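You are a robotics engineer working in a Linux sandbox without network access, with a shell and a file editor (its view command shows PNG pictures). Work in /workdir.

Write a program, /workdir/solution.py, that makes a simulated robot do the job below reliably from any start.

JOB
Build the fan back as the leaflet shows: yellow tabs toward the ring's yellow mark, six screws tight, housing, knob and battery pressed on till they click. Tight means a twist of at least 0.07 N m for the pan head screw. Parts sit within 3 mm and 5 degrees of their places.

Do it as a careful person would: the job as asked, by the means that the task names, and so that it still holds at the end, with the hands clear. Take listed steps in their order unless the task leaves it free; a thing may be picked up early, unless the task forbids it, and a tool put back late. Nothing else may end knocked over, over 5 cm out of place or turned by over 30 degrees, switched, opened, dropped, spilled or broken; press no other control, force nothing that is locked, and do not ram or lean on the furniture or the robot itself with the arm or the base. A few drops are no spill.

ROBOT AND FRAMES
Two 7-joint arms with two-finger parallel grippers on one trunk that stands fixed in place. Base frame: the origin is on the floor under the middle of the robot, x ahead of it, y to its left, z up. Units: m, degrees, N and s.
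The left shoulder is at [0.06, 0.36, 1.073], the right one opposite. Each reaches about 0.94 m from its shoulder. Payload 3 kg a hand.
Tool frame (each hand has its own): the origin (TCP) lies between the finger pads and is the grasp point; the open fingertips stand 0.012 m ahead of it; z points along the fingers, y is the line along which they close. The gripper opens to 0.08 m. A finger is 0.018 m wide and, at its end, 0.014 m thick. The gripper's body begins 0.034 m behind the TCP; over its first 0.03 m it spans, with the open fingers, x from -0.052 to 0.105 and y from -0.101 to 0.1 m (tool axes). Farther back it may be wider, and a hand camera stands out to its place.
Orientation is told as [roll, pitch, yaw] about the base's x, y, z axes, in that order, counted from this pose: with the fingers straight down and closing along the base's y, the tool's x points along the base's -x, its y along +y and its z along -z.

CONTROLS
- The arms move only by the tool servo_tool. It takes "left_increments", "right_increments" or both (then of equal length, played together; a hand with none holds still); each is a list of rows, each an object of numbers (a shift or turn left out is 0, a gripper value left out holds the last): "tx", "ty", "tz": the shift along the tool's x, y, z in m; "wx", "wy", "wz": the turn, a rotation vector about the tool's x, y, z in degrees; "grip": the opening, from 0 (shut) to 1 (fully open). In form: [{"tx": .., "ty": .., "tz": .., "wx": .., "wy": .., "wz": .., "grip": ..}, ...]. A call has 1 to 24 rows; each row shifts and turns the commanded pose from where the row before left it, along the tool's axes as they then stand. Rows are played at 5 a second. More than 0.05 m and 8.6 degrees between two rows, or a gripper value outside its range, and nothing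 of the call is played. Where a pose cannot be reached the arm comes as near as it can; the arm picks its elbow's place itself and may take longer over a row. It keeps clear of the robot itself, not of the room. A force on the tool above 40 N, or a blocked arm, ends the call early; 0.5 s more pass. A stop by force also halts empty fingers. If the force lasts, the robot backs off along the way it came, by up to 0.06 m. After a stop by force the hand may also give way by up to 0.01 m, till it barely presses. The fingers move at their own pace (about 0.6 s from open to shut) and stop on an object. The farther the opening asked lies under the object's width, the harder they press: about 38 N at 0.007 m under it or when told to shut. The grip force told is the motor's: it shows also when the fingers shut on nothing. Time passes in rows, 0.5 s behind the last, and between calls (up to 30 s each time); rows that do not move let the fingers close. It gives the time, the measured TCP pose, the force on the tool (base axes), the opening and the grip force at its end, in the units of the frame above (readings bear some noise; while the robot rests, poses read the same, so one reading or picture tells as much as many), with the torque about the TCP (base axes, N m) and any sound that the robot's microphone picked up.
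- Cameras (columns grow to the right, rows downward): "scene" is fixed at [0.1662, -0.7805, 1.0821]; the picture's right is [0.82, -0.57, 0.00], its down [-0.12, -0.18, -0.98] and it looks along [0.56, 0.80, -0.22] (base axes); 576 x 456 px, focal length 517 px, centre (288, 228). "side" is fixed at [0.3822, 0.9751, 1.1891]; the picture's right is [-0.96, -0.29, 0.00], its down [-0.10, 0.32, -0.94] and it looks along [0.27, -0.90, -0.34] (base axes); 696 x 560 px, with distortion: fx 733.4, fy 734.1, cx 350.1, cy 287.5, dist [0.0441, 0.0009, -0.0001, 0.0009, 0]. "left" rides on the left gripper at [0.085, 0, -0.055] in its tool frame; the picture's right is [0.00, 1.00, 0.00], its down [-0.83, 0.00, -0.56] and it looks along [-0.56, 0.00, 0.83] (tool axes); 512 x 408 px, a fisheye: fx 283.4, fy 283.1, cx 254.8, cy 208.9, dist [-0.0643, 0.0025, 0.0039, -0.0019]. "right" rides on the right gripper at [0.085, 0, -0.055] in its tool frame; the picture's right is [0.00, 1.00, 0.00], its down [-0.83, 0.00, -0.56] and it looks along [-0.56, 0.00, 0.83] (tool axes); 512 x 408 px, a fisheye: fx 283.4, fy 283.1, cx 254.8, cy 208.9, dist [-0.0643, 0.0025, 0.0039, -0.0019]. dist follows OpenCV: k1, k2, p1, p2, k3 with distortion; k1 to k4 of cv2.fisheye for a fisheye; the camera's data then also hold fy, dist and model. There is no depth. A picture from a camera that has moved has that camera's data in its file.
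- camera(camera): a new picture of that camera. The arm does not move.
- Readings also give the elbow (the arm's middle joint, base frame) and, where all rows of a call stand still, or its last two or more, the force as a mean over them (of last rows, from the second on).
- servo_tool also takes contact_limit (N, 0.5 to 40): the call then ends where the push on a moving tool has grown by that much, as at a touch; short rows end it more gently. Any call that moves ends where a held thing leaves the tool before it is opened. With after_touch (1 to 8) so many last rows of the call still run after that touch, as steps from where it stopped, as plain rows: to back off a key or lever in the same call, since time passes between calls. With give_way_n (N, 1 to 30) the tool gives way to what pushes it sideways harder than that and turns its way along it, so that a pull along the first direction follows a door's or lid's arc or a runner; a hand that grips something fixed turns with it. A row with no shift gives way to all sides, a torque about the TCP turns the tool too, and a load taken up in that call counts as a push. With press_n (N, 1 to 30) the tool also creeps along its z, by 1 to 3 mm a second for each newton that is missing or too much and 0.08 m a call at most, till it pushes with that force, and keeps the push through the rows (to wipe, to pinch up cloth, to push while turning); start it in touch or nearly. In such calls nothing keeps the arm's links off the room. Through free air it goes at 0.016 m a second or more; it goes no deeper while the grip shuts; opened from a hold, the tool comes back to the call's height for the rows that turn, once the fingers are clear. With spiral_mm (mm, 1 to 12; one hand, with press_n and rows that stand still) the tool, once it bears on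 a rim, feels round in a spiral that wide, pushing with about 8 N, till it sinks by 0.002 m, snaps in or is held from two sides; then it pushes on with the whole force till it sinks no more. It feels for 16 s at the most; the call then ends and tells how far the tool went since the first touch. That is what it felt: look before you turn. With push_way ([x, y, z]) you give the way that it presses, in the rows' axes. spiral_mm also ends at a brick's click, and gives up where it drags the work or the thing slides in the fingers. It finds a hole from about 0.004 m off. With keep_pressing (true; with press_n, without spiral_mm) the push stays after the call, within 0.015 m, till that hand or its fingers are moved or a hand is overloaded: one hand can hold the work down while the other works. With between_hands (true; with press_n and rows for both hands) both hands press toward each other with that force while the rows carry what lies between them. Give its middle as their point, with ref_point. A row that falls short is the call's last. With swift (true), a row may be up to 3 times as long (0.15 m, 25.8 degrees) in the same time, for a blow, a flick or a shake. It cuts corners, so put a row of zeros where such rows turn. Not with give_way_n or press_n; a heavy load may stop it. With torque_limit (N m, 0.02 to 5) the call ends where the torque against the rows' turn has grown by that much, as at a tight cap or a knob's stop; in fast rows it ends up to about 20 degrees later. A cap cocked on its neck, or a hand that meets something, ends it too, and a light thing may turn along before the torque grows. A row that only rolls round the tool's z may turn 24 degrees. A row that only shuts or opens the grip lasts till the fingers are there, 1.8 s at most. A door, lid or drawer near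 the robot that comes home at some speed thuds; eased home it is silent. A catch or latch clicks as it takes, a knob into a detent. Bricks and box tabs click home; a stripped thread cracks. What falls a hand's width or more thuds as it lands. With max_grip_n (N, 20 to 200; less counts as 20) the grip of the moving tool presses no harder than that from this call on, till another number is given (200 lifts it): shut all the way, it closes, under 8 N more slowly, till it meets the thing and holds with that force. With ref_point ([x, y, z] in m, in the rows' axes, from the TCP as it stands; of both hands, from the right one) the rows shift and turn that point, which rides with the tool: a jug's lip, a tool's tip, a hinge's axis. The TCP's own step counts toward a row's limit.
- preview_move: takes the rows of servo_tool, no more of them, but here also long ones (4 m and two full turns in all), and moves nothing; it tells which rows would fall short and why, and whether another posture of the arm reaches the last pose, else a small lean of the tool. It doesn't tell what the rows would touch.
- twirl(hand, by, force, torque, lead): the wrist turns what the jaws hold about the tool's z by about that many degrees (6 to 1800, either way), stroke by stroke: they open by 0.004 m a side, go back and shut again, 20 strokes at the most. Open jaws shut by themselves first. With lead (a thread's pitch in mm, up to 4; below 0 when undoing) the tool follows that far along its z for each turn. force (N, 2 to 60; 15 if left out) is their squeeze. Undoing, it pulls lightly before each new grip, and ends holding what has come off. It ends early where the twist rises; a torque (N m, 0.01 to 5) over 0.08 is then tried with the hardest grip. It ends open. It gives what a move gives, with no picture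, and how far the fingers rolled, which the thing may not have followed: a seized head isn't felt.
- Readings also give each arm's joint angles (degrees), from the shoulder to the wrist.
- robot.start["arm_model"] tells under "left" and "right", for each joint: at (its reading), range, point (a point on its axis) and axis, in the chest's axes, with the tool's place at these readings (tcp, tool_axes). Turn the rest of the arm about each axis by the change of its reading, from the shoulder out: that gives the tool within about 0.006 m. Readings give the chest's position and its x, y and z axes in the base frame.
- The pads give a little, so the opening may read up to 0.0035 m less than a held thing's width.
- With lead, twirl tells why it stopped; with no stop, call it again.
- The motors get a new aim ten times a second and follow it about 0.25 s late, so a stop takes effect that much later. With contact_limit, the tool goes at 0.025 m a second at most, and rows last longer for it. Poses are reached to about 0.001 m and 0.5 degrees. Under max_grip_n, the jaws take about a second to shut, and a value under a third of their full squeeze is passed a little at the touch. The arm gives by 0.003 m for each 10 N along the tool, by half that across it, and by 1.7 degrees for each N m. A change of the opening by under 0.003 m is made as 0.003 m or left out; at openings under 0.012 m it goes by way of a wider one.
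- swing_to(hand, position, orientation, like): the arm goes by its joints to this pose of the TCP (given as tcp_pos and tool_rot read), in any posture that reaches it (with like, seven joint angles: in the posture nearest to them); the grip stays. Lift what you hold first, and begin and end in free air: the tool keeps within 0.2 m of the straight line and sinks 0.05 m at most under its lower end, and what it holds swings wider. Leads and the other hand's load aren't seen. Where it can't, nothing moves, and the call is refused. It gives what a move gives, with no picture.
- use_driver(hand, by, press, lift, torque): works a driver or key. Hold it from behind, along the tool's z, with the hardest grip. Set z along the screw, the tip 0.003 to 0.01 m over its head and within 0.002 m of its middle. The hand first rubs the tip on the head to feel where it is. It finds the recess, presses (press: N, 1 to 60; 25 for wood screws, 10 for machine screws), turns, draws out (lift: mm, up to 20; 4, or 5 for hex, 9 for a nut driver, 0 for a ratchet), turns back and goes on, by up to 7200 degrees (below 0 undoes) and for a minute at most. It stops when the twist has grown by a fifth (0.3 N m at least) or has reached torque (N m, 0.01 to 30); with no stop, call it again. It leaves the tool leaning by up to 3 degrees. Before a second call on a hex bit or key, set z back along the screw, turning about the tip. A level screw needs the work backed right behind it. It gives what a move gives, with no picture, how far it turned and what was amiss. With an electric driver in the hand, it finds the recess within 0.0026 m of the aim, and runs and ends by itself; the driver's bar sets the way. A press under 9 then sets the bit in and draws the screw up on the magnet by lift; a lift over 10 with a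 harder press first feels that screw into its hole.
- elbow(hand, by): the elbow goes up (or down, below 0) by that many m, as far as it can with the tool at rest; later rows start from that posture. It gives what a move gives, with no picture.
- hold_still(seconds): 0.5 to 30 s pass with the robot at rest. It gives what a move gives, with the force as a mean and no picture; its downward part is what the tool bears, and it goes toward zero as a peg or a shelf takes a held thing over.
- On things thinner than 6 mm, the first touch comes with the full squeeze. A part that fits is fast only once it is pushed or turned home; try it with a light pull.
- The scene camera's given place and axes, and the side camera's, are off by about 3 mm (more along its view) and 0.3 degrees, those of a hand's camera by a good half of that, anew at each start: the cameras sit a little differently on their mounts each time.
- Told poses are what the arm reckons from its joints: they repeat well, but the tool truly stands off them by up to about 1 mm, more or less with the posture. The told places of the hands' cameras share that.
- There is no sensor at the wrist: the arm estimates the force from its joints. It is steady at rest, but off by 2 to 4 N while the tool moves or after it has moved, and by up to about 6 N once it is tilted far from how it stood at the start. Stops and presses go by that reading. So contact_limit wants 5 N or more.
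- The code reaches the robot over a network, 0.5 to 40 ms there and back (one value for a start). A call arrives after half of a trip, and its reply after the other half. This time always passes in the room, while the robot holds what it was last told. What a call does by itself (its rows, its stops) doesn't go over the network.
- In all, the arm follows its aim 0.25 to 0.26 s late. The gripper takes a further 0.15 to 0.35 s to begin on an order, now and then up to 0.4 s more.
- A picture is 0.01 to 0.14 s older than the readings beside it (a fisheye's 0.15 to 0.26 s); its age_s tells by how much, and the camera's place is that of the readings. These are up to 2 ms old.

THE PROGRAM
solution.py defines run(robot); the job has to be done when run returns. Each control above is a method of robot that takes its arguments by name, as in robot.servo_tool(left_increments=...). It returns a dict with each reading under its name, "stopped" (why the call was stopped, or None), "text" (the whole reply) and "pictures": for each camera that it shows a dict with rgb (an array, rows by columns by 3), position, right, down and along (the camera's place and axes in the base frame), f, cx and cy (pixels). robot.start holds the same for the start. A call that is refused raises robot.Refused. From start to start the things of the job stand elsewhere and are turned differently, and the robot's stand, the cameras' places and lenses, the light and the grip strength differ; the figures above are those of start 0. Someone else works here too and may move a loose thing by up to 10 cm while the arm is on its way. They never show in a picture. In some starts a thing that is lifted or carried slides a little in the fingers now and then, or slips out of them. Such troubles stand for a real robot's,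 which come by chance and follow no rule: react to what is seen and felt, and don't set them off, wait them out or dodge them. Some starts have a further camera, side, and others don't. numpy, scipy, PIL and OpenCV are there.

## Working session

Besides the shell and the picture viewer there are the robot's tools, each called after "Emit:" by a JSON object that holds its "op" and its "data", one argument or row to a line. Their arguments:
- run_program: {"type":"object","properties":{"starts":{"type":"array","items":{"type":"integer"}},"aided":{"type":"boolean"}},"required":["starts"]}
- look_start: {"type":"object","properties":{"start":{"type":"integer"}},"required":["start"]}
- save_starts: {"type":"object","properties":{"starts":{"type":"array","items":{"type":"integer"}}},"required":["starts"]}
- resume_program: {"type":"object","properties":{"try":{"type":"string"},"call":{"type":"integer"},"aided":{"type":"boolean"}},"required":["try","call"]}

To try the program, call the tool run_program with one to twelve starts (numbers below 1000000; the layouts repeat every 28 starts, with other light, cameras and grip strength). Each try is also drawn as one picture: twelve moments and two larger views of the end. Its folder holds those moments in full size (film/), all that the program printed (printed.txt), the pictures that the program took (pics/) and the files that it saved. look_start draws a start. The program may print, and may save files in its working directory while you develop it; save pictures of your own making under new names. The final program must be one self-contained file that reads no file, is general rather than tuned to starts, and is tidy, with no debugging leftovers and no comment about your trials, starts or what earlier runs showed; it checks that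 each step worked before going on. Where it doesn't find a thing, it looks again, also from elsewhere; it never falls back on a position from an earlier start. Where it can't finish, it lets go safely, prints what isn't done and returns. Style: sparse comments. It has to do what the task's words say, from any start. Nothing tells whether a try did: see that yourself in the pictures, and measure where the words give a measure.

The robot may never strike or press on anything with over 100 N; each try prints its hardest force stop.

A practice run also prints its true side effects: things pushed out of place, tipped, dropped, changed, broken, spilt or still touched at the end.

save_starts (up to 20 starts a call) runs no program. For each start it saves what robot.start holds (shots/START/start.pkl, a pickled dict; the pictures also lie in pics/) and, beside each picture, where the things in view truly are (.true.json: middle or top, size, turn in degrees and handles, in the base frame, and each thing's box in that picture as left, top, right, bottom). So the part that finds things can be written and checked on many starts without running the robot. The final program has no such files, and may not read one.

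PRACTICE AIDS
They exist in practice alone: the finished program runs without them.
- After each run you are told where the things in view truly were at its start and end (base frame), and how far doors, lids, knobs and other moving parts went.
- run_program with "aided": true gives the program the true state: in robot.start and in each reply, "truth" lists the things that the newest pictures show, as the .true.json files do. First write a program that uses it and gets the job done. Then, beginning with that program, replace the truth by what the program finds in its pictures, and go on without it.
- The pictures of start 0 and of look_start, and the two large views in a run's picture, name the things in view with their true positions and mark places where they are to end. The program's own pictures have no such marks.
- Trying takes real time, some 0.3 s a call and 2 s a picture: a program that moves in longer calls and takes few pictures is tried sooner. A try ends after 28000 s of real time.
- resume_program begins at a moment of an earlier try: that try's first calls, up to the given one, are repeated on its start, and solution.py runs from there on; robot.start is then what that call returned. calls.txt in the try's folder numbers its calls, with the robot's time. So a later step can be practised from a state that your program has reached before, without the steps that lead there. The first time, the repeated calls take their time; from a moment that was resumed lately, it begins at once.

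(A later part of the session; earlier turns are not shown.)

```bash
cd /workdir && cat prog/e_work.py
```

```text
PARKING = {'left': pose((0.32, 0.58, 1.15), tool_axes(0)), 'right': pose((0.32, -0.58, 1.15), tool_axes(0))}

# Rounds of pictures: the hand, its camera's x and y from the middle of the search, the tool's yaw and pitch.
RING_SEARCH = [
    [('left', -0.08, 0.2, 0, 10), ('right', -0.08, -0.2, 0, 10), ('right', 0.05, -0.1, 90, 25)],
    [('right', -0.15, -0.4, 0, 15), ('right', 0.2, -0.3, 120, 25), ('left', -0.15, 0.4, 0, 15), ('left', 0.2, 0.2, -120, 25)],
]
PART_SEARCH = [
    [('left', -0.05, 0.3, 0, 20), ('left', 0.1, 0.4, -110, 20), ('right', -0.2, -0.4, 0, 15), ('right', -0.2, -0.1, 0, 15),
     ('right', 0, -0.45, 80, 15), ('right', 0, -0.15, 90, 25), ('right', 0.15, -0.05, 180, 30),
     ('right', 0.15, -0.25, 170, 30)],
    [('right', 0.2, -0.5, 130, 25), ('right', 0.02, -0.32, 180, 30), ('right', -0.15, -0.25, 90, 30),
     ('right', -0.1, -0.52, 45, 25), ('right', -0.05, 0, 0, 30), ('left', -0.2, 0.15, 0, 25), ('left', 0.15, 0.2, -170, 30)],
]


class Workplace:
    """What is where, and how the hands get about."""

    def __init__(self, robot):
        self.link = Link(robot)
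        self.hands = {side: Hand(self.link, side) for side in PARKING}
        self.hand = self.hands['right']
        self.things, self.screws = {kind: Thing(kind) for kind in ('jig', 'ring', 'block', 'stand', 'driver', *PARTS)}, []
        self.floor = self.foreign = self.handled = None
        self.random = np.random.default_rng(0)

    def __getitem__(self, name):
        return self.things[name]

    def all_but(self, *these):
        return [thing for thing in (*self.things.values(), *self.screws) if not any(map(thing.rides_on, these))]

    def load(self):
        return next((thing for thing in self.all_but() if thing.carrier is self.hand), None)

    def loose_screws(self):
        return [screw for screw in self.screws if screw.carrier is None]

    def loose_parts(self):
        return [self[name] for name in PARTS if self[name].carrier is None]

    # Moving

    def use(self, hand):
        for other in self.hands.values():
            if other is not hand:
                self.park(other)
        self.hand = hand

    def nearest_hand(self, point):
        """Calls on the hand that is nearest to the point, and tells an easy pose for it there."""
        self.use(min(self.hands.values(), key=lambda hand: length(hand.chain.shoulder - point)))
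        return pose(point, tool_axes(self.hand.chain.bearing(pose(point)), -15))

    def park(self, hand):
        if apart(hand.aim, PARKING[hand.side]) > 0.02:
            self.hand = hand
            self.travel(PARKING[hand.side])

    def travel(self, goal):
        hand, others = self.hand, self.all_but(self.hand)
        points = [apply(inverse(hand.pose) @ thing.pose, shape_points(thing.kind))
                  for thing in self.all_but() if thing not in others]
        points = np.vstack([HAND_POINTS, finger_points(hand.width), *(np.vstack([held, held + (0, 0, 0.01)]) for held in points)])
        route = Relief(others, BENCH + 0.037).route(hand, goal, points)
        note('route', route, goal)
        try:
            hand.follow(route[0][0])
            for tool, joints in route[1:]:
                hand.swing(tool, joints)
            hand.follow(goal, pace=0.018)
        except Setback as setback:
            hand.misses += [goal] * ('left the tool' not in str(setback))
            raise

    def descend(self, tool, points=((0, 0, 0.012),)):
        """Brings the hand over the pose and then carefully down to it."""
        hand = self.hand
        if length((tool - hand.aim)[:2, 3]) < 0.006 and angle_between(tool, hand.aim) < 4:
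            hand.follow(at_height(tool, hand.aim[2, 3]))
        else:
            self.travel(shifted(tool, UP * 0.05))
        for gap, pace, force in ((0.012, 0.005, 11), (0, 0.003, 9)):
            if hand.probe(tool[2, 3] + gap, pace, force):
                hand.misses.append(tool)
                raise Setback('the hand met something on its way down')
            hand.settle(points)

    # Looking

    def overlook(self, centre, side, x, y, yaw, pitch):
        self.use(self.hands[side])
        tool = pose((centre[0] + x, centre[1] + y, BENCH + 0.37), tool_axes(yaw, pitch)) @ pose(-LENS[:3, 3])
        outward = (tool[:3, 3] - self.hand.chain.shoulder) * (1, 1, 0)
        tools = np.array([shifted(tool, outward * (0.55 / length(outward) - 1) * t) for t in np.linspace(0, 1, 20)])
        self.travel(tools[self.hand.chain.solve(tools, spare=8)[1].argmax()])
        self.hand.open_wide()
        return self.hand.picture()

    def look(self, point, near, height=0.14):
        """A picture of the point from that height, with the hand turned as in `near` if that gives a clear view."""
        hand, load = self.hand, self.load()
        axes = [near[:3, :3]]
        if load is None or load.kind == 'screw':
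            axes += [tool_axes(yaw, pitch) for yaw in range(0, 360, 30) for pitch in (-30, -15, 0, 25)]
        tools = np.array([pose(near[:3, 3], turned) for turned in axes])
        eyes = apply(tools, LENS[:3, 3])
        tools[:, 2, 3] += np.maximum(point[2] + height - eyes[:, 2], 0.035 if load else 0.05)
        extra = np.repeat((0, 0.05, 0.11, 0.18), len(tools))
        tools, relief = shifted(np.tile(tools, (4, 1, 1)), np.outer(extra, UP)), Relief(self.all_but(hand))
        sight = point + (apply(tools, LENS[:3, 3]) - point)[:, None] * np.linspace(0.06, 0.9, 30)[:, None]
        costs = np.minimum(relief.rate(hand, tools, hand.width if load else 0.08), 40) / 2 + angle_between(tools, near) / 45
        self.travel(tools[np.argmin(costs + 8 * (relief.gaps(sight)[1] < 0) + 50 * extra)])
        if load is None:
            hand.open_wide()
        return hand.picture()

    def observe(self, thing, near):
        """Looks at a thing and corrects its pose; tells whether it is still about where it was."""
        corners = apply(thing.pose, shape_points(thing.kind))
        view = self.look(np.append(corners.mean(0)[:2], corners[:, 2].max()), near, 0.13 + radius_of(thing.solids) * 0.6)
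        return self.update(thing, view)

    def update(self, thing, view):
        """Corrects a thing's pose from the view; tells whether it was seen."""
        others = [other for other in self.all_but() if other is not thing]
        if thing.kind == 'screw':
            support = self.support_of(thing)
            if support is self['block']:
                self.update(support, view)
            frame, score = fit_screw(view, apply(thing.pose, (0, 0, 0.012)), support,
                                     [other for other in others if other is not support], thing.attitude)
            seen = score > 0.7
            if seen:
                thing.carrier = self['block'] if attitude('screw', frame) == 'standing screw' else None
        else:
            frame, score = fit(thing.solids, thing.pose, [view], sliding(0.005, 4 * (thing.kind != 'knob')), others)
            seen = score > 0.42
            if seen and thing.kind == 'battery' and thing.carrier is None and label_is_reversed(view, frame):
                frame = frame @ flat((0, 0, 0), 180)
        note('update', thing, view, frame, score, others)
        if seen:
            thing.put(frame, thing.carrier)
        return seen

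    def sight_load(self, view):
        """Corrects the pose of the driver or the handle if it has clearly swung between the pads."""
        load = self.load()
        x, y = load.pose[:3, :2].T
        if load.kind == 'driver':
            motions = [(*x * .005, 0, 0, 0), (*y * .003, 0, 0, 0), (0, 0, 0, *y * 4), (0, 0, 0, *x)]
        else:
            motions = [(0, 0, 0, *y * 28), (*y * .004, 0, 0, 0), (*UP * .001, 0, 0, 0)]
        frame, score = fit(load.solids, load.pose, [view], motions, pivot=inverse(load.local)[:3, 3])
        swung = apart(frame, load.pose) > 0.011 if load.kind == 'driver' else angle_between(frame, load.pose) > 5
        note('held', load, view, frame, score, swung)
        if score > 0.42 and swung:
            load.put(frame, self.hand)

    def supports(self):
        """What a screw may lie on; None is the mat."""
        fan = [self['guard']] * (self['guard'].carrier is self['jig']) + [self['ring']]
        return [None, self['block'], self['jig'], *fan, self['stand']]

    def support_of(self, screw):
        return min(self.supports(), key=lambda support: abs(top_of(support) + 0.004 - apply(screw.pose, (0, 0, 0.013))[2]))

    def locate(self, thing, views, centre, half, floor=BENCH):
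        if thing.lost:
            thing.put(find(thing.kind.replace('stand', 'full stand'), views, centre, half, floor, self.all_but()))

    def find_ring(self):
        ring, jig, views = self['ring'], self['jig'], []
        for hand in self.hands.values():
            self.hand = hand
            hand.lift(max(BENCH + 0.33 - hand.aim[2, 3], 0))
            hand.open_wide()
            hand.lens_shift = hand.lens_shift + lens_shift(hand.picture())
            views.append(hand.picture())
        for stops in RING_SEARCH:
            views += [self.overlook((0.62, 0.05), *stop) for stop in stops]
            self.locate(ring, views, (0.62, 0.05), (0.45, 0.5), BENCH + 0.012)
            if not ring.lost:
                view = self.sight_ring()
                jig.put(at_height(ring.pose, BENCH))
                self.update(jig, view)
                return
        raise Setback('the ring is not to be seen')

    def sight_ring(self):
        view = self.overlook(self['ring'].place, 'left', -0.05, 0, 0, 10)
        self.update(self['ring'], view)
        return view

    def survey(self, scatter=0.0):
        """Finds anew everything that lies loose, and the first time also what stands fixed."""
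        if self['jig'].lost:
            self.find_ring()
        for part in self.loose_parts():
            part.put(NOWHERE)
        self.screws = [screw for screw in self.screws if screw.carrier]
        middle, views = self['jig'].place[:2], []
        left, right, whole = (middle + (0, 0.3), (0.35, 0.4)), (middle - (0, 0.3), (0.35, 0.35)), (middle, (0.35, 0.65))
        for again, stops in enumerate(PART_SEARCH):
            views += [self.overlook(self.random.normal(middle, scatter), *stop) for stop in stops]
            for name in ('stand', 'block', *PARTS):
                self.locate(self[name], views, *(whole if again else left if name == 'guard' else right))
            if self['driver'].lost and not self['stand'].lost:
                self['driver'].put(self['stand'].pose @ DRIVER_SEAT)
            for part in self.loose_parts():
                if part.lost and again:
                    spots = stray_spots(part.kind, views, middle + (0.04, 0), (0.245, 0.56), self.all_but(part))
                    any(self.examine(part, spot, views) for spot in spots)
                elif part is self.handled and not part.lost:
                    self.examine(part, apply(part.pose, middle_of(part.kind)), views)
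            missing = [thing.kind for thing in self.all_but() if thing.lost]
            if not missing:
                self.map_floor(views)
                self.find_screws(views, *whole)
                if len(self.screws) == 6:
                    return
        if missing:
            raise Setback(f'not to be seen: {", ".join(missing)}')

    def examine(self, part, spot, views=()):
        """Looks from three sides at a part that may lie in any attitude; tells whether it was found."""
        near, others = self.nearest_hand(spot), self.all_but(part)
        close_ups = [self.look(spot, pose(spot, tool_axes(tool_angles(near)[2] + yaw, 10)), 0.17 + radius_of(part.solids) / 2)
                     for yaw in (-80, 0, 80)]
        frame = find_stray(part.kind, list(views), close_ups, spot, others, self.random)
        note('examined', part, frame)
        if frame is not NOWHERE:
            part.put(frame)
        return frame is not NOWHERE

    def map_floor(self, views):
        if self.floor is None:
            self.floor = plane_points(self['jig'].place, (0.45, 0.7), 0.005, BENCH)
            self.foreign = off_mat(views, self.floor, self.all_but())
            wedges = backdrop(self.floor, self.foreign, self['jig'].place[0] + 0.16)
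            self.things['backdrop'] = Thing('backdrop', np.eye(4), wedges)

    def find_screws(self, views, centre, half):
        found = []
        for support in self.supports():
            others = [thing for thing in self.all_but() if thing is not support]
            region = (centre, half) if support is None else (support.place, (radius_of(support.solids),) * 2)
            if len(self.screws) + sum(score > 0.85 for _, score in found) < 6:
                found += [max((fit_screw(view, spot, support, others) for view in best_views(views, spot)),
                              key=lambda result: result[1], default=(None, 0))
                          for spot in screw_spots(views, *region, support, others)[:9]]
        found.sort(key=lambda result: -result[1])
        note('screws', found)
        for frame, score in found:
            if score > 0.6 and len(self.screws) < 6:
                screw = Thing('screw', frame)
                screw.put(frame, self['block'] if attitude('screw', frame) == 'standing screw' else None)
                sure = score > 0.87 and self.support_of(screw) in (None, self['block'])
                with suppress(NoRoom):
                    if (sure or self.observe(screw, self.nearest_hand(screw.place))) and all(
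                            length(apply(screw.pose - other.pose, (0, 0, 0.012))) > 0.005 for other in self.screws):
                        self.screws.append(screw)

    # Choosing grasps

    def plan(self, starts, goals, choices, relief):
        """For each start the cheapest way to take the thing from there to one of the goals."""
        best = [NO_PLAN] * len(starts)
        for hand in self.hands.values() if choices else ():
            leaving = relief.rate_grasps(hand, goals, choices, placing=True)
            usable = np.flatnonzero(np.isfinite(leaving.min(0)))
            if len(usable):
                costs = relief.rate_grasps(hand, starts, [choices[k] for k in usable])
                costs += [leaving[:, k].min() + choices[k].cost + 0.6 * (hand is not self.hand) for k in usable]
                for number, k in enumerate(costs.argmin(1)):
                    if costs[number, k] < best[number].cost:
                        best[number] = Plan(costs[number, k], hand, choices[usable[k]], goals[leaving[:, usable[k]].argmin()])
        return best

    def free_places(self, thing, relief):
        """For each of some free spots on the mat, the nearest and roomiest first, the poses the thing can rest in."""
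        x, y = np.moveaxis(relief.cells(self.floor), -1, 0)
        room = ndimage.distance_transform_edt(relief.layers[0][x, y] < BENCH + 0.001) * 0.005
        room[ndimage.distance_transform_edt(~self.foreign) * 0.005 < max(radius_of(thing.solids), 0.035)] = 0
        costs = length(self.floor - (thing.place + self['block'].place) / 2) - 2.5 * np.minimum(room, 0.09)
        costs[room < radius_of(thing.solids) * 0.8 + 0.02] = np.inf
        for _ in range(30):
            if np.isfinite(costs.min()):
                spot = self.floor.reshape(-1, 3)[costs.argmin()]
                costs[length(self.floor - spot) < 0.04] = np.inf
                places = any_yaw(lying_screw(spot) if thing.kind == 'screw' else pose(spot), 30)
                places = places[relief.gaps(apply(places, shape_points(thing.kind)))[2] > -0.001]
                if len(places):
                    yield places

    def direct(self, thing, goals):
        return self.plan(thing.pose[None], goals, GRASPS.get(thing.attitude), Relief(self.all_but(thing)))[0]

    def takings(self, thing, others):
        """The best few ways to take the thing in order to shift it. In a tight spot they are bred from near misses."""
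        kind, relief, plans = thing.attitude, Relief(others), [NO_PLAN]
        for hand in sorted(self.hands.values(), key=lambda hand: length(hand.chain.shoulder - thing.place)):
            throws = self.random.uniform(-1, 1, (600, 12))
            for survivors in (0, 150, 100, 70, 50, 30, 15, 15):
                drawn = [(grasp, dice) for dice in throws if (grasp := rough_grasp(kind, dice))]
                tools, _, _, openings, risks = map(np.array, zip(*(grasp for grasp, _ in drawn)))
                costs = relief.rate(hand, thing.pose @ tools, openings) + risks
                plans += [Plan(cost, hand, grasp, None) for cost, (grasp, _) in zip(costs, drawn)]
                plans = sorted(plans, key=lambda plan: plan.cost)[:8]
                if plans[0].cost < 2.5:
                    return plans
                costs = np.minimum(costs, 8 + risks + relief.misfit(hand, thing.pose @ tools, openings))
                parents = [drawn[k][1] for k in costs.argsort()[:survivors] if costs[k] < np.inf]
                if parents:
                    throws = self.random.normal(self.random.choice(parents, 1500), 0.08 + survivors / 1200).clip(-1, 1)
                elif survivors:
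                    break
                else:
                    throws = self.random.uniform(-1, 1, (6000, 12))
        return plans

    def blockers(self, thing):
        """The loose things that are in the way of a much easier grasp on the thing."""
        loose = [other for other in self.loose_parts() + self.loose_screws() if other is not thing]
        hemmed_in = self.takings(thing, self.all_but(thing))[0]
        freed = self.takings(thing, self.all_but(thing, *loose))[0] if hemmed_in.cost > 3.5 else hemmed_in
        if freed.cost + 2 >= hemmed_in.cost:
            return []
        costs = [Relief(others).rate(freed.hand, thing.pose[None] @ freed.grasp.before, freed.grasp.opening)[0]
                 for others in [[]] + [[other] for other in loose]]
        return [other for other, cost in zip(loose, costs[1:]) if cost > costs[0] + 1]

    def detour(self, thing, goals=None, later=()):
        """A plan to lay the thing where it can be taken again, for one of the goals and with the later things there."""
        now, then = Relief(self.all_but(thing)), Relief([*self.all_but(thing), *later])
        takings = [plan for plan in self.takings(thing, self.all_but(thing)) if plan.cost < np.inf]
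        best = NO_PLAN
        if thing.fallen:
            legs = [self.plan(thing.pose[None], places @ tipping(thing.attitude, plan.grasp.after)[1], [plan.grasp], now)[0]
                    for places in islice(self.free_places(thing, then), 6) for plan in takings[:4]]
            return min(legs, key=lambda leg: leg.cost, default=best)
        for number, places in enumerate(self.free_places(thing, then) if takings else ()):
            choices = GRASPS[attitude(thing.kind, places[0])]
            onward = [leg.cost for leg in self.plan(places, places if goals is None else goals, choices, then)]
            if thing.kind == 'screw':
                onward += ndimage.uniform_filter1d(np.minimum(onward, 7), 3, mode='wrap')
            for k in np.argsort(onward)[:3]:
                if onward[k] < best.cost:
                    leg = self.plan(thing.pose[None], places[k:k + 1], [plan.grasp for plan in takings], now)[0]
                    if leg.cost + onward[k] + number / 20 < best.cost:
                        best = leg._replace(cost=leg.cost + onward[k] + number / 20)
            if best.cost < takings[0].cost + 1.5 + number / 4:
                break
        return best
```

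```bash
cd /workdir && sed -n 1,330p prog/f_job.py
```

```text
# What each part is mounted on, and its pose in that.
SEATS = {
    'guard': ('ring', pose((0, 0, 0.023))), 'handle': ('guard', pose((-0.08, 0, 0.07))),
    'housing': ('guard', pose((0.014, 0, 0.0585))), 'knob': ('housing', pose((-0.036, 0, 0.024))),
    'battery': ('housing', pose((0.021, 0, 0.024))),
}
# The mouths of the screw holes in the guard's frame.
RING_HOLES = [(x, y, 0.0065) for x, y in product((0.0919, -0.0919), repeat=2)]
HANDLE_HOLES = [(-0.07, y, 0.0723) for y in (-0.045, 0.045)]
STANDING_DEPTH, TIGHT_DEPTH = 0.008, 0.012
# The turns of the fan at which the ring's lugs clear the jig's clamps.
FAN_YAWS = (0, 180, 135, -135, 45, -45)


class Job(Workplace):
    def __init__(self, robot):
        super().__init__(robot)
        self.tight, self.mounted, self.just_seen, self.in_doubt = set(), set(), None, True

    def build(self):
        if 'guard' not in self.mounted:
            for _ in BLOCK_HOLES:
                self.attempt(self.stand_screw_ahead)
            self.attempt(self.clear_jig)
        self.attempt(self.mount, 'guard')
        self.fasten(RING_HOLES)
        if 'handle' not in self.mounted:
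            self.attempt(self.present, HANDLE_HOLES)
        self.attempt(self.mount, 'handle')
        self.fasten(HANDLE_HOLES)
        self.attempt(self.turn_fan, 0)
        for name in ('housing', 'knob', 'battery'):
            self.attempt(self.mount, name)

    def left_to_do(self):
        names = [name for name in SEATS if name not in self.mounted]
        return names + [f'{6 - len(self.tight)} of the screws'] * (len(self.tight) < 6)

    def attempt(self, step, *arguments):
        """Does a step. After a setback it gets the hand free and looks at everything anew before it tries again."""
        for number in range(8):
            try:
                if self.in_doubt:
                    self.recover()
                    self.take_stock(0.03 * (number > 1))
                    self.in_doubt = False
                note('step', step.__name__, arguments)
                return step(*arguments)
            except Setback as setback:
                print(f'{step.__name__}: {setback}')
                self.in_doubt = True
        raise GiveUp(f'{step.__name__} keeps failing')

    def recover(self):
        """Gets the hand clear and empty."""
        hand, load = self.hand, self.load()
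        if load is not None and hand.width < hand.grasp.widths[0]:
            load.put(load.pose)
            load = None
        if load is None:
            hand.grip(hand.width + 0.01)
        with suppress(Setback):
            hand.lift(0.03)
        if load is not None:
            self.put_away(load)

    def take_stock(self, scatter=0.0):
        """Looks at everything anew. A screw that vanished over a hole is taken to be in it; the driver will feel that."""
        self.survey(scatter)
        guard, screw = self['guard'], self.handled
        if self.tight and guard.carrier is None:
            self.turn_fan(self.nearest_yaw())
        for hole in set(RING_HOLES + HANDLE_HOLES) - set(self.seated) if len(self.screws) == 5 else ():
            if screw and screw.kind == 'screw' and length((screw.place - apply(guard.pose, hole))[:2]) < 0.025:
                self.screws.append(screw)
                screw.put(guard.pose @ pose(hole - UP * STANDING_DEPTH), guard)
        if len(self.screws) < 6:
            raise Setback('a screw is not to be seen')

    def withdraw(self):
        """Parks the hands. What cannot be put away is set down on the spot."""
        with suppress(Setback):
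            self.recover()
        with suppress(Setback):
            if self.load() is not None:
                self.hand.probe(BENCH + 0.015, 0.005, 9)
                self.let_go(self.load(), self.load().pose)
        for hand in self.hands.values():
            with suppress(Setback):
                self.park(hand)

    # Taking and leaving things

    def next_move(self, candidates, goals):
        """A thing to move, a plan for it, and whether that plan takes one of the candidates to a goal."""
        ranked = sorted(((thing, self.direct(thing, goals)) for thing in candidates),
                        key=lambda pair: min(pair[1].cost, 9) + apart(pair[0].pose, goals[0]))
        for thing, direct in ranked:
            if direct.cost > 5 and thing.carrier is None and thing.kind != 'driver':
                other, detour = self.shifting(thing, goals)
                if detour.cost + 2.5 < direct.cost:
                    return other, detour, False
            if direct.hand:
                return thing, direct, True
        raise NoGrasp(f'no grasp suits the {candidates[0].kind}')

    def shifting(self, thing, goals, later=()):
        """The thing, or first one that is in its way, and a plan to lay that down elsewhere."""
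        room = Thing('room', pose((*thing.place[:2], BENCH)), [lathe([(0, 120), (20, 120)])])
        for other in self.blockers(thing):
            detour = self.detour(other, later=[room, Thing('guard', self.fan_pose(0))])
            if detour.hand:
                return other, detour
        return thing, self.detour(thing, goals, later)

    def fetch(self, candidates, goals):
        """Takes one of the candidates in a grasp that suits a goal, shifting things on the mat first if need be."""
        for _ in range(12):
            thing, plan, straight = self.next_move(candidates, goals)
            note('plan', thing, plan, straight)
            if self.pick_up(thing, plan):
                if straight:
                    return thing
                self.set_down(thing, plan.goal)
        raise Setback(f'the {candidates[0].kind} never came to lie well')

    def clear_jig(self):
        """Moves away what would be hard to take with the guard on the ring."""
        guard = Thing('guard', self.fan_pose(0))
        for thing in self.loose_parts()[1:] + self.loose_screws():
            for _ in range(8):
                later = self.takings(thing, [*self.all_but(thing), guard])[0].cost
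                if later < 2.5 or later <= self.takings(thing, self.all_but(thing))[0].cost + 1.5:
                    break
                other, plan = self.shifting(thing, None, [guard])
                note('plan', other, plan, False)
                if plan.hand is None:
                    break
                if self.pick_up(other, plan):
                    self.set_down(other, plan.goal)

    def pick_up(self, thing, plan):
        """False if the last look shows that the plan no longer holds."""
        hand, grasp = plan.hand, plan.grasp
        self.use(hand)
        self.handled = thing
        planned, on_floor = thing.pose @ grasp.before, thing in self.loose_screws()
        if thing.kind == 'driver':
            self.update(self['stand'], self.look(apply(thing.pose, (0, 0, 0.22)), planned, 0.06))
            thing.put(levelled(self['stand'].pose @ DRIVER_SEAT, thing.place[2]))
        elif self.just_seen != (thing, self.link.reply['clock']):
            self.confirm(self['guard'] if thing.carrier is self['guard'] else thing, planned)
            self.just_seen = thing, self.link.reply['clock']
        tool = thing.pose @ grasp.before
        if apart(tool, planned) > 0.012 or angle_between(tool, planned) > 20 or np.isinf(
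                Relief(self.all_but(thing)).rate(hand, tool[None], grasp.opening)[0]):
            return False
        hand.grip(grasp.opening)
        self.descend(shifted(tool, UP * 0.002 * on_floor))
        if on_floor:
            hand.probe(tool[2, 3] - 0.0025, 0.001, 5)
            hand.follow(at_height(hand.aim, hand.pose[2, 3] + 0.0002))
        hand.grip(0)
        note('gripped', thing, grasp)
        if not grasp.widths[0] < hand.width < grasp.widths[1]:
            hand.misses.append(tool)
            if thing.kind == 'screw':
                thing.put(thing.pose)
            raise Setback(f'the grasp on the {thing.kind} failed')
        carrier, thing.carrier = thing.carrier, hand
        thing.local, hand.grasp = inverse(grasp.after), grasp
        self.lift_off(thing, 0.075 if thing.kind == 'driver' else 0.02, carrier)
        if thing.attitude == 'handle':
            self.sight_load(hand.picture())
        return True

    def lift_off(self, thing, by, carrier=None):
        hand, height = self.hand, self.hand.aim[2, 3]
        if hand.probe(height + by, 0.005, 20):
            hand.probe(height, 0.005, 35)
            self.let_go(thing, thing.pose, carrier)
            raise Setback(f'the {thing.kind} is stuck')
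        self.check_hold()

    def confirm(self, thing, near):
        carrier = thing.carrier
        if not self.observe(thing, near) or thing.carrier is not carrier:
            if thing.carrier is self['block']:
                self.screws.remove(thing)
            raise Setback(f'the {thing.kind} is not where it should be')

    def check_hold(self):
        if self.hand.width < self.hand.grasp.widths[0]:
            raise Setback(f'the {self.load().kind} slipped out')

    def placing_costs(self, thing, goals):
        return Relief(self.all_but(thing)).rate(self.hand, goals @ inverse(thing.local), release_of(self.hand.grasp))

    def choose(self, thing, goals):
        """The index of the goal that suits the grasp on the thing best."""
        costs = self.placing_costs(thing, goals)
        if np.isinf(costs.min()):
            raise Setback(f'the {thing.kind} cannot be taken to its place')
        return np.argmin(costs + angle_between(goals, thing.pose) / 400)

    def bring(self, thing, goal, gap):
        size = radius_of(thing.solids) / 2
        self.descend(shifted(goal @ inverse(thing.local), UP * gap), apply(thing.local, [(size, 0, 0), (-size, 0, 0)]))
        self.check_hold()
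        note('brought', thing, goal)

    def sink(self, thing, goal, beyond=0.002):
        """Lowers a held thing till it touches; tells how far it stays above the goal."""
        self.hand.probe((goal @ inverse(thing.local))[2, 3] - beyond, {'screw': 0.0012, 'driver': 0.003}.get(thing.kind, 0.002))
        note('sunk', thing, goal)
        return (thing.pose - goal)[2, 3]

    def dabs(self, thing, goal, play, lift, tries):
        """Lowers a held thing at spot after spot round the goal, the likeliest first; yields how far it stays above it."""
        spots = plane_points(goal[:3, 3], (7 * play, 7 * play), play / 3, 0)[..., :2].reshape(-1, 2)
        odds = np.exp(-length(spots - goal[:2, 3]) / play)
        self.bring(thing, goal, lift)
        for _ in range(tries):
            yield self.sink(thing, goal, 0.0045)
            odds *= 1 - 0.97 * np.exp(-(length(spots - thing.place[:2]) / (1.3 * play)) ** 4)
            above = shifted(self.hand.aim, UP * max(lift - (thing.pose - goal)[2, 3], 0.002))
            self.hand.follow(above, shifted(above, np.append(spots[odds.argmax()] - thing.place[:2], 0)), pace=0.015)
        raise Setback(f'the {thing.kind} does not go into its place')

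    def feel_in(self, thing, goal, force, spiral):
        """Pushes a held thing down, feeling round for the way in; tells how far it stays above the goal."""
        self.hand.press(force, spiral_mm=spiral)
        note('felt', thing, goal)
        return (thing.pose - goal)[2, 3]

    def let_go(self, thing, frame, carrier=None):
        self.check_hold()
        self.hand.grip(release_of(self.hand.grasp))
        thing.put(frame, carrier)
        self.hand.lift(0.045 if thing.kind == 'driver' else 0.025, 0.012)

    def set_down(self, thing, goal):
        self.bring(thing, goal, 0.008)
        if all(self.sink(thing, goal, -0.0008 if thing.kind == 'screw' else 0.006) > 0.012 for _ in range(2)):
            raise Setback(f'the {thing.kind} does not reach the mat')
        self.let_go(thing, goal)
        if thing.kind in PARTS and goal[2, 2] < 0.9999 and not self.examine(thing, apply(goal, middle_of(thing.kind))):
            raise Setback(f'the {thing.kind} is not where it was laid')

    def put_away(self, thing):
        if thing.kind == 'driver':
            return self.return_driver()
        if self['ring'].rides_on(thing):
            return self.lower_fan(self.nearest_yaw())
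        hand, relief, tool = self.hand, Relief(self.all_but(thing)), inverse(thing.local)
        if thing.kind == 'screw' or tool[2, 2] > -0.68:
            tool = pinch((0, 0, 0), 0, 20)
            tool = shifted(tool, -UP * apply(tool @ thing.local, shape_points(thing.kind))[:, 2].min(initial=0))
        for places in self.free_places(thing, relief):
            tools = np.array([levelled(place, BENCH) @ tool for place in places])
            costs = relief.rate(hand, tools, release_of(hand.grasp))
            if costs.min() < 4:
                self.travel(shifted(tools[costs.argmin()], UP * 0.06))
                if hand.probe(tools[0, 2, 3] - 0.004, 0.003, 7) and hand.aim[2, 3] > tools[0, 2, 3] + 0.014:
                    hand.probe(tools[0, 2, 3] - 0.004, 0.003, 9)
                return self.let_go(thing, places[costs.argmin()])
        raise Setback(f'there is no room for the {thing.kind}')

    # Screws

    def stand_screw(self):
        """Stands a loose screw in the block, where it can be taken by its head."""
        block = self['block']
        holes = [np.array(hole) / 1000 for hole in BLOCK_HOLES]
        holes = [hole for hole in holes
                 if all(length((screw.local[:3, 3] - hole)[:2]) > 0.01 for screw in self.screws if screw.carrier is block)]
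        seats = np.vstack([any_yaw(pose(hole - UP * 0.0035), 20) for hole in holes])
        screw = self.fetch(self.loose_screws(), block.pose @ seats)
        seat = seats[self.choose(screw, block.pose @ seats)]
        self.update(block, self.look(apply(block.pose, seat[:3, 3]), block.pose @ seat @ inverse(screw.local), 0.13))
        self.insert(screw, block, seat, 0.0035)
        self.confirm(screw, self.hand.aim)

    def stand_screw_ahead(self):
        with suppress(NoGrasp):
            if self.loose_screws():
                self.stand_screw()

    def rake(self, screw):
        """Draws a screw out of a place where the hand cannot take it, with the tip of the driver."""
        driver = self['driver']
        others = [*self.all_but(screw, driver), Thing('driver', driver.pose)]
        for _ in range(12):
            start, way = self.way_out(screw, Relief(others))
            goals = any_yaw(pose(start))
            if driver.carrier is None:
                self.fetch([driver], goals)
            hand, goal = self.hand, goals[self.choose(driver, goals)]
            self.bring(driver, goal, 0.012)
            self.sink(driver, goal, 0.004)
            hand.lift(0.001)
            if hand.slide(shifted(hand.aim, way * 0.035), 0.002, 6):
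                hand.aim = hand.pose
            hand.lift(0.03)
            screw.put(shifted(screw.pose, way * 0.014))
            if not self.observe(screw, hand.aim) or self.takings(screw, others)[0].cost < 4:
                break
        self.return_driver()
        self.take_stock()

    def way_out(self, screw, relief):
        """Where to set the driver's tip behind a screw, and the way to the nearest spot that is easy to reach."""
        neck = apply(screw.pose, (0, 0, 0.011)) * (1, 1, 0) + UP * (top_of(self.support_of(screw)) + 0.001)
        ways, distances = any_yaw(np.eye(4))[:, :3, 0], np.arange(-0.01, 0.15, 0.005)
        paths = neck + ways[:, None] * distances[:, None]
        free = np.cumprod(relief.gaps(paths[:, :, None])[1] > 0, 1)[:, 6::4]
        tools = np.array([pinch((0, 0, 0), yaw, pitch) for yaw in range(0, 360, 45) for pitch in (0, 30)])
        tools = np.array([shifted(tools, spot) for spot in paths[:, 6::4].reshape(-1, 3)]).reshape(-1, 4, 4)
        costs = np.min([relief.rate(hand, tools, 0.025).reshape(*free.shape, -1).min(2) for hand in self.hands.values()], 0)
        way = ways[np.argmin((np.minimum(costs, 9) + distances[6::4] * 30 + 20 * (1 - free)).min(1))]
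        return neck - way * 0.01, way

    def insert(self, screw, base, seat, depth):
        goal, rim, slack = base.pose @ seat, depth, 0.001 + depth / 7
        for height in self.dabs(screw, goal, 0.0007, depth + 0.0025, 45):
            rim = max(rim, min(height, depth + 0.002))
            if slack < height < rim - 0.0012:
                self.feel_in(screw, goal, 5, 1.5)
```

```bash
cd /workdir && sed -n 331,600p prog/f_job.py; cat prog/z_dev.py; cat exp/tumble.py
```

```text
                height = self.sink(screw, goal, 0.0045)
            if height < -0.0033 and base.kind == 'guard':
                raise Setback('the screw went down beside its hole')
            if height < slack:
                return self.let_go(screw, shifted(goal, UP * (depth - STANDING_DEPTH)), base)

    def hole_seats(self, hole):
        return any_yaw(pose(hole - UP * 0.007))

    def seat_screw(self, hole, via):
        """Puts a screw into the hole. If it is far from the block, the hands pass it on in the hole `via`."""
        guard, seats = self['guard'], self.hole_seats(hole)
        if hole in self.seated:
            return
        self.stand_screw_ahead()
        if via and via not in self.seated:
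            self.seat_screw(via, None)
        elif not via and not self.ready_screws():
            self.rake(self.loose_screws()[0])
            self.stand_screw()
        if via and self.direct(self.seated[via], guard.pose @ seats).hand is None:
            return
        screw = self.fetch([self.seated[via]] if via else self.ready_screws(), guard.pose @ seats)
        seat = seats[self.choose(screw, guard.pose @ seats)]
        self.sight_hole(hole, self.look(apply(guard.pose, hole), guard.pose @ seat @ inverse(screw.local), 0.16))
        self.insert(screw, guard, seat, 0.007)

    def ready_screws(self):
        return [screw for screw in self.screws if screw.carrier is self['block']]

    @property
    def seated(self):
        return {hole: screw for hole in RING_HOLES + HANDLE_HOLES for screw in self.screws
                if screw.carrier is self['guard'] and length(screw.local[:2, 3] - hole[:2]) < 0.01}

    def driver_goals(self, guard_pose, hole):
        return any_yaw(pose(apply(guard_pose, hole) + UP * 0.005))

    def within_reach(self, holes, guard_pose):
        """The holes that can be served with the guard in that pose: the cost, and the hole to pass the screw on in."""
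        guard = self['guard']
        actual, guard.local = guard.local, inverse(guard.carrier.pose) @ guard_pose
        relief, guard.local = Relief(self.all_but(self['driver'], *self.screws)), actual
        sources = np.array([self['block'].pose @ pose((0, 0, 0.012))] + [guard_pose @ pose(hole - UP * 0.008) for hole in holes])
        seating = np.array([[plan.cost for plan in self.plan(sources, guard_pose @ self.hole_seats(hole),
                                                             GRASPS['standing screw'], relief)] for hole in holes])
        seating[:, 1:] += seating[:, 0] + 1.5
        driving = [self.plan(self['driver'].pose[None], self.driver_goals(guard_pose, hole), GRASPS['driver'], relief)[0].cost
                   for hole in holes]
        note('reach', yaw_of(guard_pose), seating.min(1), driving)
        return {hole: (costs.min() + cost, [None, *holes][costs.argmin()])
                for hole, costs, cost in zip(holes, seating, driving) if costs.min() < 10 and cost < 6}

    def fasten(self, holes):
        for _ in range(8):
            holes = [hole for hole in holes if hole not in self.tight]
            if not holes:
                return
            near = self.attempt(self.present, holes)
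            for hole in sorted(near, key=lambda hole: near[hole] is None):
                self.attempt(self.seat_screw, hole, near[hole])
            for hole in near:
                self.attempt(self.tighten, hole)
            self.attempt(self.return_driver)
        raise GiveUp('a screw does not stay in its hole')

    def tighten(self, hole):
        driver, guard = self['driver'], self['guard']
        if hole not in self.seated:
            return
        if driver.carrier is not None and self.placing_costs(driver, self.driver_goals(guard.pose, hole)).min() > 4:
            self.return_driver()
        if driver.carrier is None:
            self.fetch([driver], self.driver_goals(guard.pose, hole))
        hand, choice = self.hand, self.choose(driver, self.driver_goals(guard.pose, hole))
        self.bring(driver, self.driver_goals(guard.pose, hole)[choice], 0.016)
        view = hand.picture()
        self.sight_load(view)
        self.sight_hole(hole, view)
        head = self.find_recess(self.seated[hole], self.driver_goals(guard.pose, hole)[choice])
        clicked = any('click' in hand.press(14, 8)['text'] for _ in range(5) if driver.place[2] > head - 0.0088)
        note('driven', driver, self.driver_goals(guard.pose, hole)[choice])
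        home = driver.place[2] < apply(guard.pose, hole)[2] + 0.005 or driver.place[2] < head - 0.006
        askew = (apply(guard.pose, hole) - driver.place) * (1, 1, 0)
        if clicked and length(askew) > 0.003:
            driver.put(shifted(driver.pose, askew * 0.8), hand)
        self.draw_out()
        if not (clicked and home):
            raise Setback('the screw is not tight')
        self.seated[hole].local = pose(hole - UP * TIGHT_DEPTH)
        self.tight.add(hole)
        self['ring'].put(guard.pose @ inverse(SEATS['guard'][1]), guard)

    def sight_hole(self, hole, view):
        """Corrects the fan's pose from the view, most closely at that hole."""
        guard, handle = self['guard'], self['handle']
        seen = self.update(guard, view)
        solids = guard.solids + [solid.moved(handle.local) for solid in handle.solids if handle.carrier is guard]
        others = [thing for thing in self.all_but(handle) if thing is not guard]
        frame, score = fit(solids, guard.pose, [view], sliding(0.0025), others, hole, 0.03)
        note('update', guard, view, frame, score, others)
        if score > 0.55:
            guard.put(frame, guard.carrier)
        elif not seen:
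            raise Setback('a screw hole is not to be seen')

    def find_recess(self, screw, goal):
        """Dabs at a screw's head until the bit sinks into the recess; tells the height of the head."""
        hand, driver = self.hand, self['driver']
        places = plane_points(goal[:3, 3], (0.012, 0.012), 0.0005, 0)[..., :2].reshape(-1, 2)
        hand.follow(shifted(goal @ inverse(driver.local), UP * 0.012))
        target, dabs = goal[:2, 3] + 0.003 * hand.aim[:2, 1], []
        tip = driver.place
        for _ in range(24):
            hand.follow(shifted(hand.aim, np.append(target - tip[:2], 0)))
            touched = hand.probe((goal @ inverse(driver.local))[2, 3] - 0.0035, 0.0015, 5)
            tip = driver.place
            note('dab', np.round((tip - goal[:3, 3]) * 1000, 1), touched)
            dabs.append((tip[:2], tip[2] if touched else 0))
            head, odds = max(BENCH, *(height for _, height in dabs)), np.exp(-length(places - goal[:2, 3]) / 0.0012)
            if head < goal[2, 3] - 0.002:
                if len(dabs) == 6:
                    self.screws.remove(screw)
                    raise Setback('there is no screw in the hole')
                head = goal[2, 3] + 0.0047
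            elif 0.0011 < head - dabs[-1][1] < 0.0036:
                return head
            for place, height in dabs:
                nearest, farthest = [(1.3, 5.6), (0, 1.3), (5, 99)][np.digitize(head - height, (0.0011, 0.0036))]
                odds[np.abs(length(places - place) * 2000 - nearest - farthest) > farthest - nearest] *= 0.03
            target = places[ndimage.gaussian_filter(odds.reshape(49, 49), 1.5).argmax()]
            hand.lift(max(head, goal[2, 3] + 0.005) + 0.004 - tip[2])
        raise Setback('the bit did not find the recess')

    def draw_out(self):
        """Eases the twist off the bit, or else it would lift the fan."""
        hand, tip, down = self.hand, self['driver'].place, self.hand.aim[2, 3]
        for _ in range(4):
            hand.lift(0.006)
            for _ in range(4):
                hand.follow(swivelled(hand.aim, tip, UP * np.copysign(5, hand.reading('wrist_torque')[2] + 0.2)))
                if abs(hand.reading('wrist_torque')[2]) < 0.3:
                    break
            before = hand.picture()
            hand.follow(*(shifted(swivelled(hand.aim, tip, UP * (step % 2 * 2)), UP * 0.0025 * step) for step in range(1, 9)))
            if not rose_with_bit(before, hand.picture()):
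                return
            hand.probe(down - 0.002)
        raise GiveUp('the bit sticks in a screw')

    def return_driver(self):
        driver, goal = self['driver'], self['stand'].pose @ DRIVER_SEAT
        if driver.carrier is not None:
            next(height for height in self.dabs(driver, goal, 0.002, 0.068, 24) if height < 0.022)
            self.let_go(driver, goal)

    # The fan and its parts

    def fan_pose(self, yaw):
        return self['jig'].pose @ flat((0, 0, 0.012), yaw) @ SEATS['guard'][1]

    def nearest_yaw(self):
        return min(FAN_YAWS, key=lambda yaw: angle_between(self.fan_pose(yaw), self['guard'].pose))

    def present(self, holes):
        """Turns the fan in its jig if that brings more of the holes within reach; tells which are."""
        near = self.within_reach(holes, self['guard'].pose)
        if self.tight and sum(cost < 7 for cost, _ in near.values()) < len(holes):
            yaw = max(FAN_YAWS, key=lambda yaw: sum(30 - cost for cost, _ in self.within_reach(holes, self.fan_pose(yaw)).values()))
            self.turn_fan(yaw)
            near = self.within_reach(holes, self['guard'].pose)
        if not near:
            raise GiveUp('a screw hole is out of reach')
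        limit = 7 if len(near) == len(holes) and max(cost for cost, _ in near.values()) < 7 else 4
        easiest = sorted(near, key=lambda hole: near[hole][0])[:2]
        return {hole: via for hole, (cost, via) in near.items() if cost < limit or hole in easiest}

    def turn_fan(self, yaw):
        guard, goal = self['guard'], self.fan_pose(yaw)
        if angle_between(goal, guard.pose) > 20 or guard.carrier is None:
            choices = [grasp for grasp in GRASPS['guard'] if 'handle' not in self.mounted or grasp.before[0, 0] > 0.5]
            plan = self.plan(guard.pose[None], goal[None], choices, Relief(self.all_but(guard)))[0]
            note('plan', guard, plan, True)
            if plan.hand is None or not self.pick_up(guard, plan):
                raise Setback('no grasp suits the fan')
            self.lower_fan(yaw)

    def lower_fan(self, yaw):
        guard, goal = self['guard'], self.fan_pose(yaw)
        self.nestle(guard, goal, 0.022)
        self.let_go(guard, goal, self['jig'])
        self.observe(guard, self.hand.aim)

    def nestle(self, thing, goal, lift):
        for height in self.dabs(thing, goal, 0.0022, lift, 7):
            if height > 0.0018:
                self.feel_in(thing, goal, 6, 3)
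                height = self.sink(thing, goal)
            if height < 0.0018:
                return

    def mount(self, name):
        if name in self.mounted:
            return
        part, base, seat = self[name], self[SEATS[name][0]], SEATS[name][1]
        seats = any_yaw(seat) if name == 'knob' else seat[None]
        if name == 'guard':
            self.sight_ring()
        self.fetch([part], base.pose @ seats)
        seat = seats[self.choose(part, base.pose @ seats)]
        if name != 'guard':
            tool = base.pose @ seat @ inverse(part.local)
            self.update(base, self.look(tool[:3, 3], tool, 0.13))
        goal = base.pose @ seat
        if name in ('guard', 'handle'):
            self.nestle(part, goal, 0.012)
        else:
            self.snap_on(part, goal)
        self.let_go(part, goal, self['jig'] if name == 'guard' else base)
        seen = self.observe(part, flat(self.hand.aim[:3, 3], tool_angles(self.hand.aim)[2]) @ pose(axes=FINGERS_DOWN))
        if name != 'guard':
            part.local = seat
        if not seen and name in ('guard', 'handle'):
            part.put(part.pose)
            raise Setback(f'the {name} did not stay in its place')
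        self.mounted.add(name)

    def snap_on(self, part, goal):
        self.bring(part, goal, 0.019 if part.kind == 'housing' else 0.012)
        self.link.sounds = ''
        self.sink(part, goal, 0)
        for _ in range(4):
            if (part.pose - goal)[2, 3] > 0.004:
                self.feel_in(part, goal, 28, 4)
            else:
                self.hand.press(30, 10)
                note('felt', part, goal)
            if 'snap' in self.link.sounds:
                return
        raise Setback(f'the {part.kind} did not click')


def run(robot):
    job = Job(robot)
    try:
        job.build()
    except GiveUp as reason:
        print(f'Stopped, since {reason}. Not done: {", ".join(job.left_to_do())}.')
    job.withdraw()


import pickle, base64, zlib, sys, traceback, time
DEV = {'job': None, 'log': open('log.txt', 'w'), 'views': [], 'states': [], 'events': [], 'calls': 0, 'truth': {}}
NAMES = {'control housing': 'housing', 'domed wire guard': 'guard', 'electric cross screwdriver': 'driver', 'pan head screw': 'screw', 'ribbed speed knob': 'knob', 'short carry handle': 'handle', 'small battery': 'battery', 'rim ring': 'ring'}
MID = {'housing': .0165, 'guard': .037, 'driver': .153, 'screw': .009, 'knob': .0085, 'handle': .023, 'battery': .022, 'ring': .016}
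def mm(v): return (np.asarray(v) * 1000).round(1).tolist()
def log(*a):
    print('%d %.0f' % (DEV['calls'], DEV['job'].link.reply['clock']), *a, file=DEV['log'], flush=True)
def err(thing, frame=None):
    frame = thing.pose if frame is None else frame; T = DEV['job'].link.reply.get('truth', [])
    if thing.kind == 'driver':
        return ['tiperr %s ax %s' % (mm(np.array(t['pivot']) - frame[:3, 3]), t['axis'][:2] + [t['now']]) for t in T if t['name'].endswith('shaft')]
    c = apply(frame, (0, 0, MID.get(thing.kind, 0))); T = [t for t in T if NAMES.get(t['name']) == thing.kind]
    if not T: return ''
    t = min(T, key=lambda t: length(t['centre'] - c))
    return 'err %s yaw %.1f tilt %s' % (mm(t['centre'] - c), 0 if thing.kind in ('screw', 'knob') else wrap(t.get('yaw', 0) - yaw_of(frame)), t.get('tilt'))
def state(J):
    ref = lambda c: None if c is None else c.side if isinstance(c, Hand) else c.kind
    return dict(things=[(t.kind, t.local, ref(t.carrier)) for t in J.all_but()], foreign=J.foreign, hand=J.hand.side,
                hands={k: (h.aim, h.lens_shift, tuple(h.grasp) if h.grasp else None) for k, h in J.hands.items()}, calls=DEV['calls'],
                sets={k: set(v) for k, v in vars(J).items() if isinstance(v, set)}, start={k: v for k, v in J.link.reply.items() if k != 'pictures'})
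def restore(J, s):
    L = [Thing(k, NOWHERE if l[0, 3] == 9 else l, [] if k == 'backdrop' else None) for k, l, _ in s['things']]
    J.things = {t.kind: t for t in L if t.kind != 'screw'}; J.screws = [t for t in L if t.kind == 'screw']
    for t, (_, _, c) in zip(L, s['things']): t.carrier = {**J.hands, **J.things}.get(c)
    J.floor = plane_points(J['jig'].place, (0.45, 0.7), 0.005, BENCH); J.foreign = s['foreign']
    J['backdrop'].solids = backdrop(J.floor, J.foreign, J['jig'].place[0] + 0.16)
    J.in_doubt = False; J.hand = J.hands[s['hand']]; vars(J).update({k: set(v) for k, v in s['sets'].items()})
    for k, (a, l, g) in s['hands'].items(): h = J.hands[k]; h.aim, h.lens_shift, h.grasp = a, l, g and Grasp(*g)
def note(what, *a):
    J = DEV['job']; h = J.hand
    if what == 'step':
        log('STEP', *a); DEV['states'].append({**state(J), 'step': a})
        if a[0] == STOP: raise KeyboardInterrupt
    elif what == 'plan': log(' plan', attitude(a[0].kind, a[0].pose), mm(a[0].place), a[1].hand and a[1].hand.side, '%.1f' % a[1].cost, 'direct' if a[2] else 'detour', a[1].hand and tool_angles(a[0].pose @ a[1].grasp.before).round())
    elif what == 'update':
        log('  see', a[0].kind, 'v%d' % a[1].number, '%.2f' % a[3], *([] if a[2] is None else [mm(a[2][:3, 3] - a[0].place), '%.1f' % wrap(yaw_of(a[2]) - yaw_of(a[0].pose)), err(a[0], a[2])]), DEV.pop('fit', ''))
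        DEV['events'].append(dict(what=what, index=(J.all_but() + [a[0]]).index(a[0]), view=a[1].number, frame=a[2], score=a[3], **state(J)))
    elif what == 'picture': DEV['events'].append(dict(what=a[0], view=a[1].number, **state(J))); log('  picture', a[0], a[1].number)
    elif what == 'gripped': log('  gripped w %.1f' % (h.width * 1000), 'z %.1f' % ((h.pose - a[0].pose @ a[1].before)[2, 3] * 1000), err(a[0], h.pose @ inverse(a[1].after)))
    elif what in ('brought', 'sunk', 'felt', 'driven'):
        log('  ' + what, mm(a[0].place - a[1][:3, 3]), 'F', h.reading('contact_force').round().tolist(), h.reading('wrist_torque').round(2).tolist() if what == 'driven' else '', 'w %.1f' % (h.width * 1000), err(a[0]), tool_angles(h.pose).round() if what == 'brought' else '')
    elif what == 'held':
        log('  held', a[0].kind, 'v%d %.2f' % (a[1].number, a[3]), 'moved', mm(a[4]), mm(a[2][:3, 3] - a[0].place), '%.1f' % angle_between(a[2], a[0].pose), err(a[0], a[2]))
        DEV['events'].append(dict(what=what, index=J.all_but().index(a[0]), view=a[1].number, frame=a[2], score=a[3], **state(J)))
    elif what == 'fallen': DEV.setdefault('fallen', []).append((round(float(a[4]), 2), attitude(a[0], a[1])[:3], round(float(a[2]), 2)))
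    elif what == 'examined': log('  examined', attitude(a[0].kind, a[1]), 'v%d' % (len(DEV['views']) - 3), mm(a[1][:3, 3]), 'tilt %.0f' % np.degrees(np.arccos(np.clip(a[1][2, 2], -1, 1))), err(a[0], a[1]), sorted(DEV.pop('fallen', []), reverse=True)[:3])
    elif what == 'swinging': DEV['swing'] = J.link.reply['clock'], np.abs(h.reading('joint angles') - a[0]).max()
    elif what == 'swung':
        t = J.link.reply['clock'] - DEV['swing'][0] - DEV['think']
        if t > 2.0 + DEV['swing'][1] / 40: log('  slow swing %.1f s for %.0f' % (t, DEV['swing'][1]))
        d = h.reading('joint angles') - a[1]
        if np.abs(d).max() > 6 or apart(h.pose, a[0]) > .003: log('  swung off', d.round(), mm(apart(h.pose, a[0])))
    elif what == 'route':
        if len(a[0]) > 2: log('  route via', len(a[0]) - 2)
    elif what == 'screws': log('  screws', [(round(float(s), 2), *([] if f is None else [attitude('screw', f)[0], *(apply(f, (0, 0, .009))[:2] * 1000).round().astype(int).tolist()])) for f, s in a[0]])
    elif what == 'screw fit': DEV['fit'] = [float(x) for x in a[0]]
    else: log(' ', what, *[np.round(x, 1).tolist() if what == 'reach' else x for x in a])
_call, _picture, _init, _run, _print = Link.call, Hand.picture, Job.__init__, run, print
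def call(self, name, **k):
    DEV['calls'] += 1; DEV['think'] = time.process_time() - DEV.get('cpu', 0); r = _call(self, name, **k); DEV['cpu'] = time.process_time()
    for t in r.get('truth', []): DEV['truth'][t['name']] = t
    x = [l for l in r['text'].split('\n') if 'heard' in l or 'reach' in l or 'stopped' in l and 'as much as was asked' not in l]
    if x: log('   !', ' / '.join(x).replace('; the commanded pose is now the measured one', '')[:170])
    return r
def picture(self):
    v = _picture(self); v.number = len(DEV['views'])
    DEV['views'].append(dict(pictures={self.side: self.link.reply['pictures'][self.side]}, opening=v.opening, shift=self.lens_shift, truth=self.link.reply.get('truth', [])))
    return v
def init(self, robot):
    s = RESUME and pickle.loads(zlib.decompress(base64.b64decode(RESUME)))
    if s: robot.start.update({**s['start'], **robot.start})
    _init(self, robot); DEV['job'] = self
    if s: restore(self, s); DEV['calls'] = s['calls']
def print(*a, **k):
    if not k:
        log('PRINT', *a); P = DEV.setdefault('prints', []); P.append(a)
        if P[-3:] == [a] * 3 and 'left the tool' not in str(a) or len(P) > 14: _print(*a); raise KeyboardInterrupt
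    _print(*a, **k)
Link.call, Hand.picture, Job.__init__ = call, picture, init
def run(robot):
    t = time.process_time()
    try: _run(robot)
    except KeyboardInterrupt: pass
    except Exception: print(traceback.format_exc()[-900:])
    log('END cpu %.0f' % (time.process_time() - t)); DEV['states'].append({**state(DEV['job']), 'step': ('end',)})
    pickle.dump({k: DEV[k] for k in ('states', 'events', 'truth')}, open('states.pkl', 'wb'))
    for v in DEV['views']:
        for p in v['pictures'].values(): p['rgb'] = cv2.imencode('.jpg', np.ascontiguousarray(p['rgb']), [1, 97, cv2.IMWRITE_JPEG_SAMPLING_FACTOR, cv2.IMWRITE_JPEG_SAMPLING_FACTOR_444])[1]
    pickle.dump(DEV['views'], open('views.pkl', 'wb'))

def build(self):
    self.attempt(self.left_to_do)
    rng = np.random.default_rng(int(self['guard'].place[0] * 1e7)); todo = set(PARTS)
    def drop(name):
        part = self[name]
        if name not in todo: return
        plan = self.takings(part, self.all_but(part))[0]
        if not plan.hand or not self.pick_up(part, plan): return
        todo.discard(name); big = name == 'guard'
        wild = rng.random() < .7 and not big; t = rng.uniform(.25, .9) if big else rng.uniform(.05, .4)
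        p = part.place + (self['jig'].place - part.place) * t; p[2] = BENCH + .13 + .06 * t + rng.uniform(0, .03)
        tools = np.array([pose(p + UP * up, tool_axes(y, 44 if wild else tool_angles(self.hand.pose)[1], 0)) for y in range(0, 360, 30) for up in (0, .03)])
        c = Relief(self.all_but(part)).rate(self.hand, tools, 0.08) + rng.uniform(0, .5, len(tools))
        self.travel(tools[c.argmin()]); log('drop', name, wild, round(t, 2))
        self.hand.grip(0.08); self.hand.lift(.03); self.hand.grip(0)
        raise Setback('test drop')
    for name in ('guard', 'handle', 'housing', 'knob', 'battery'):
        self.attempt(drop, name); self.attempt(self.mount, name)
Job.build = build
```

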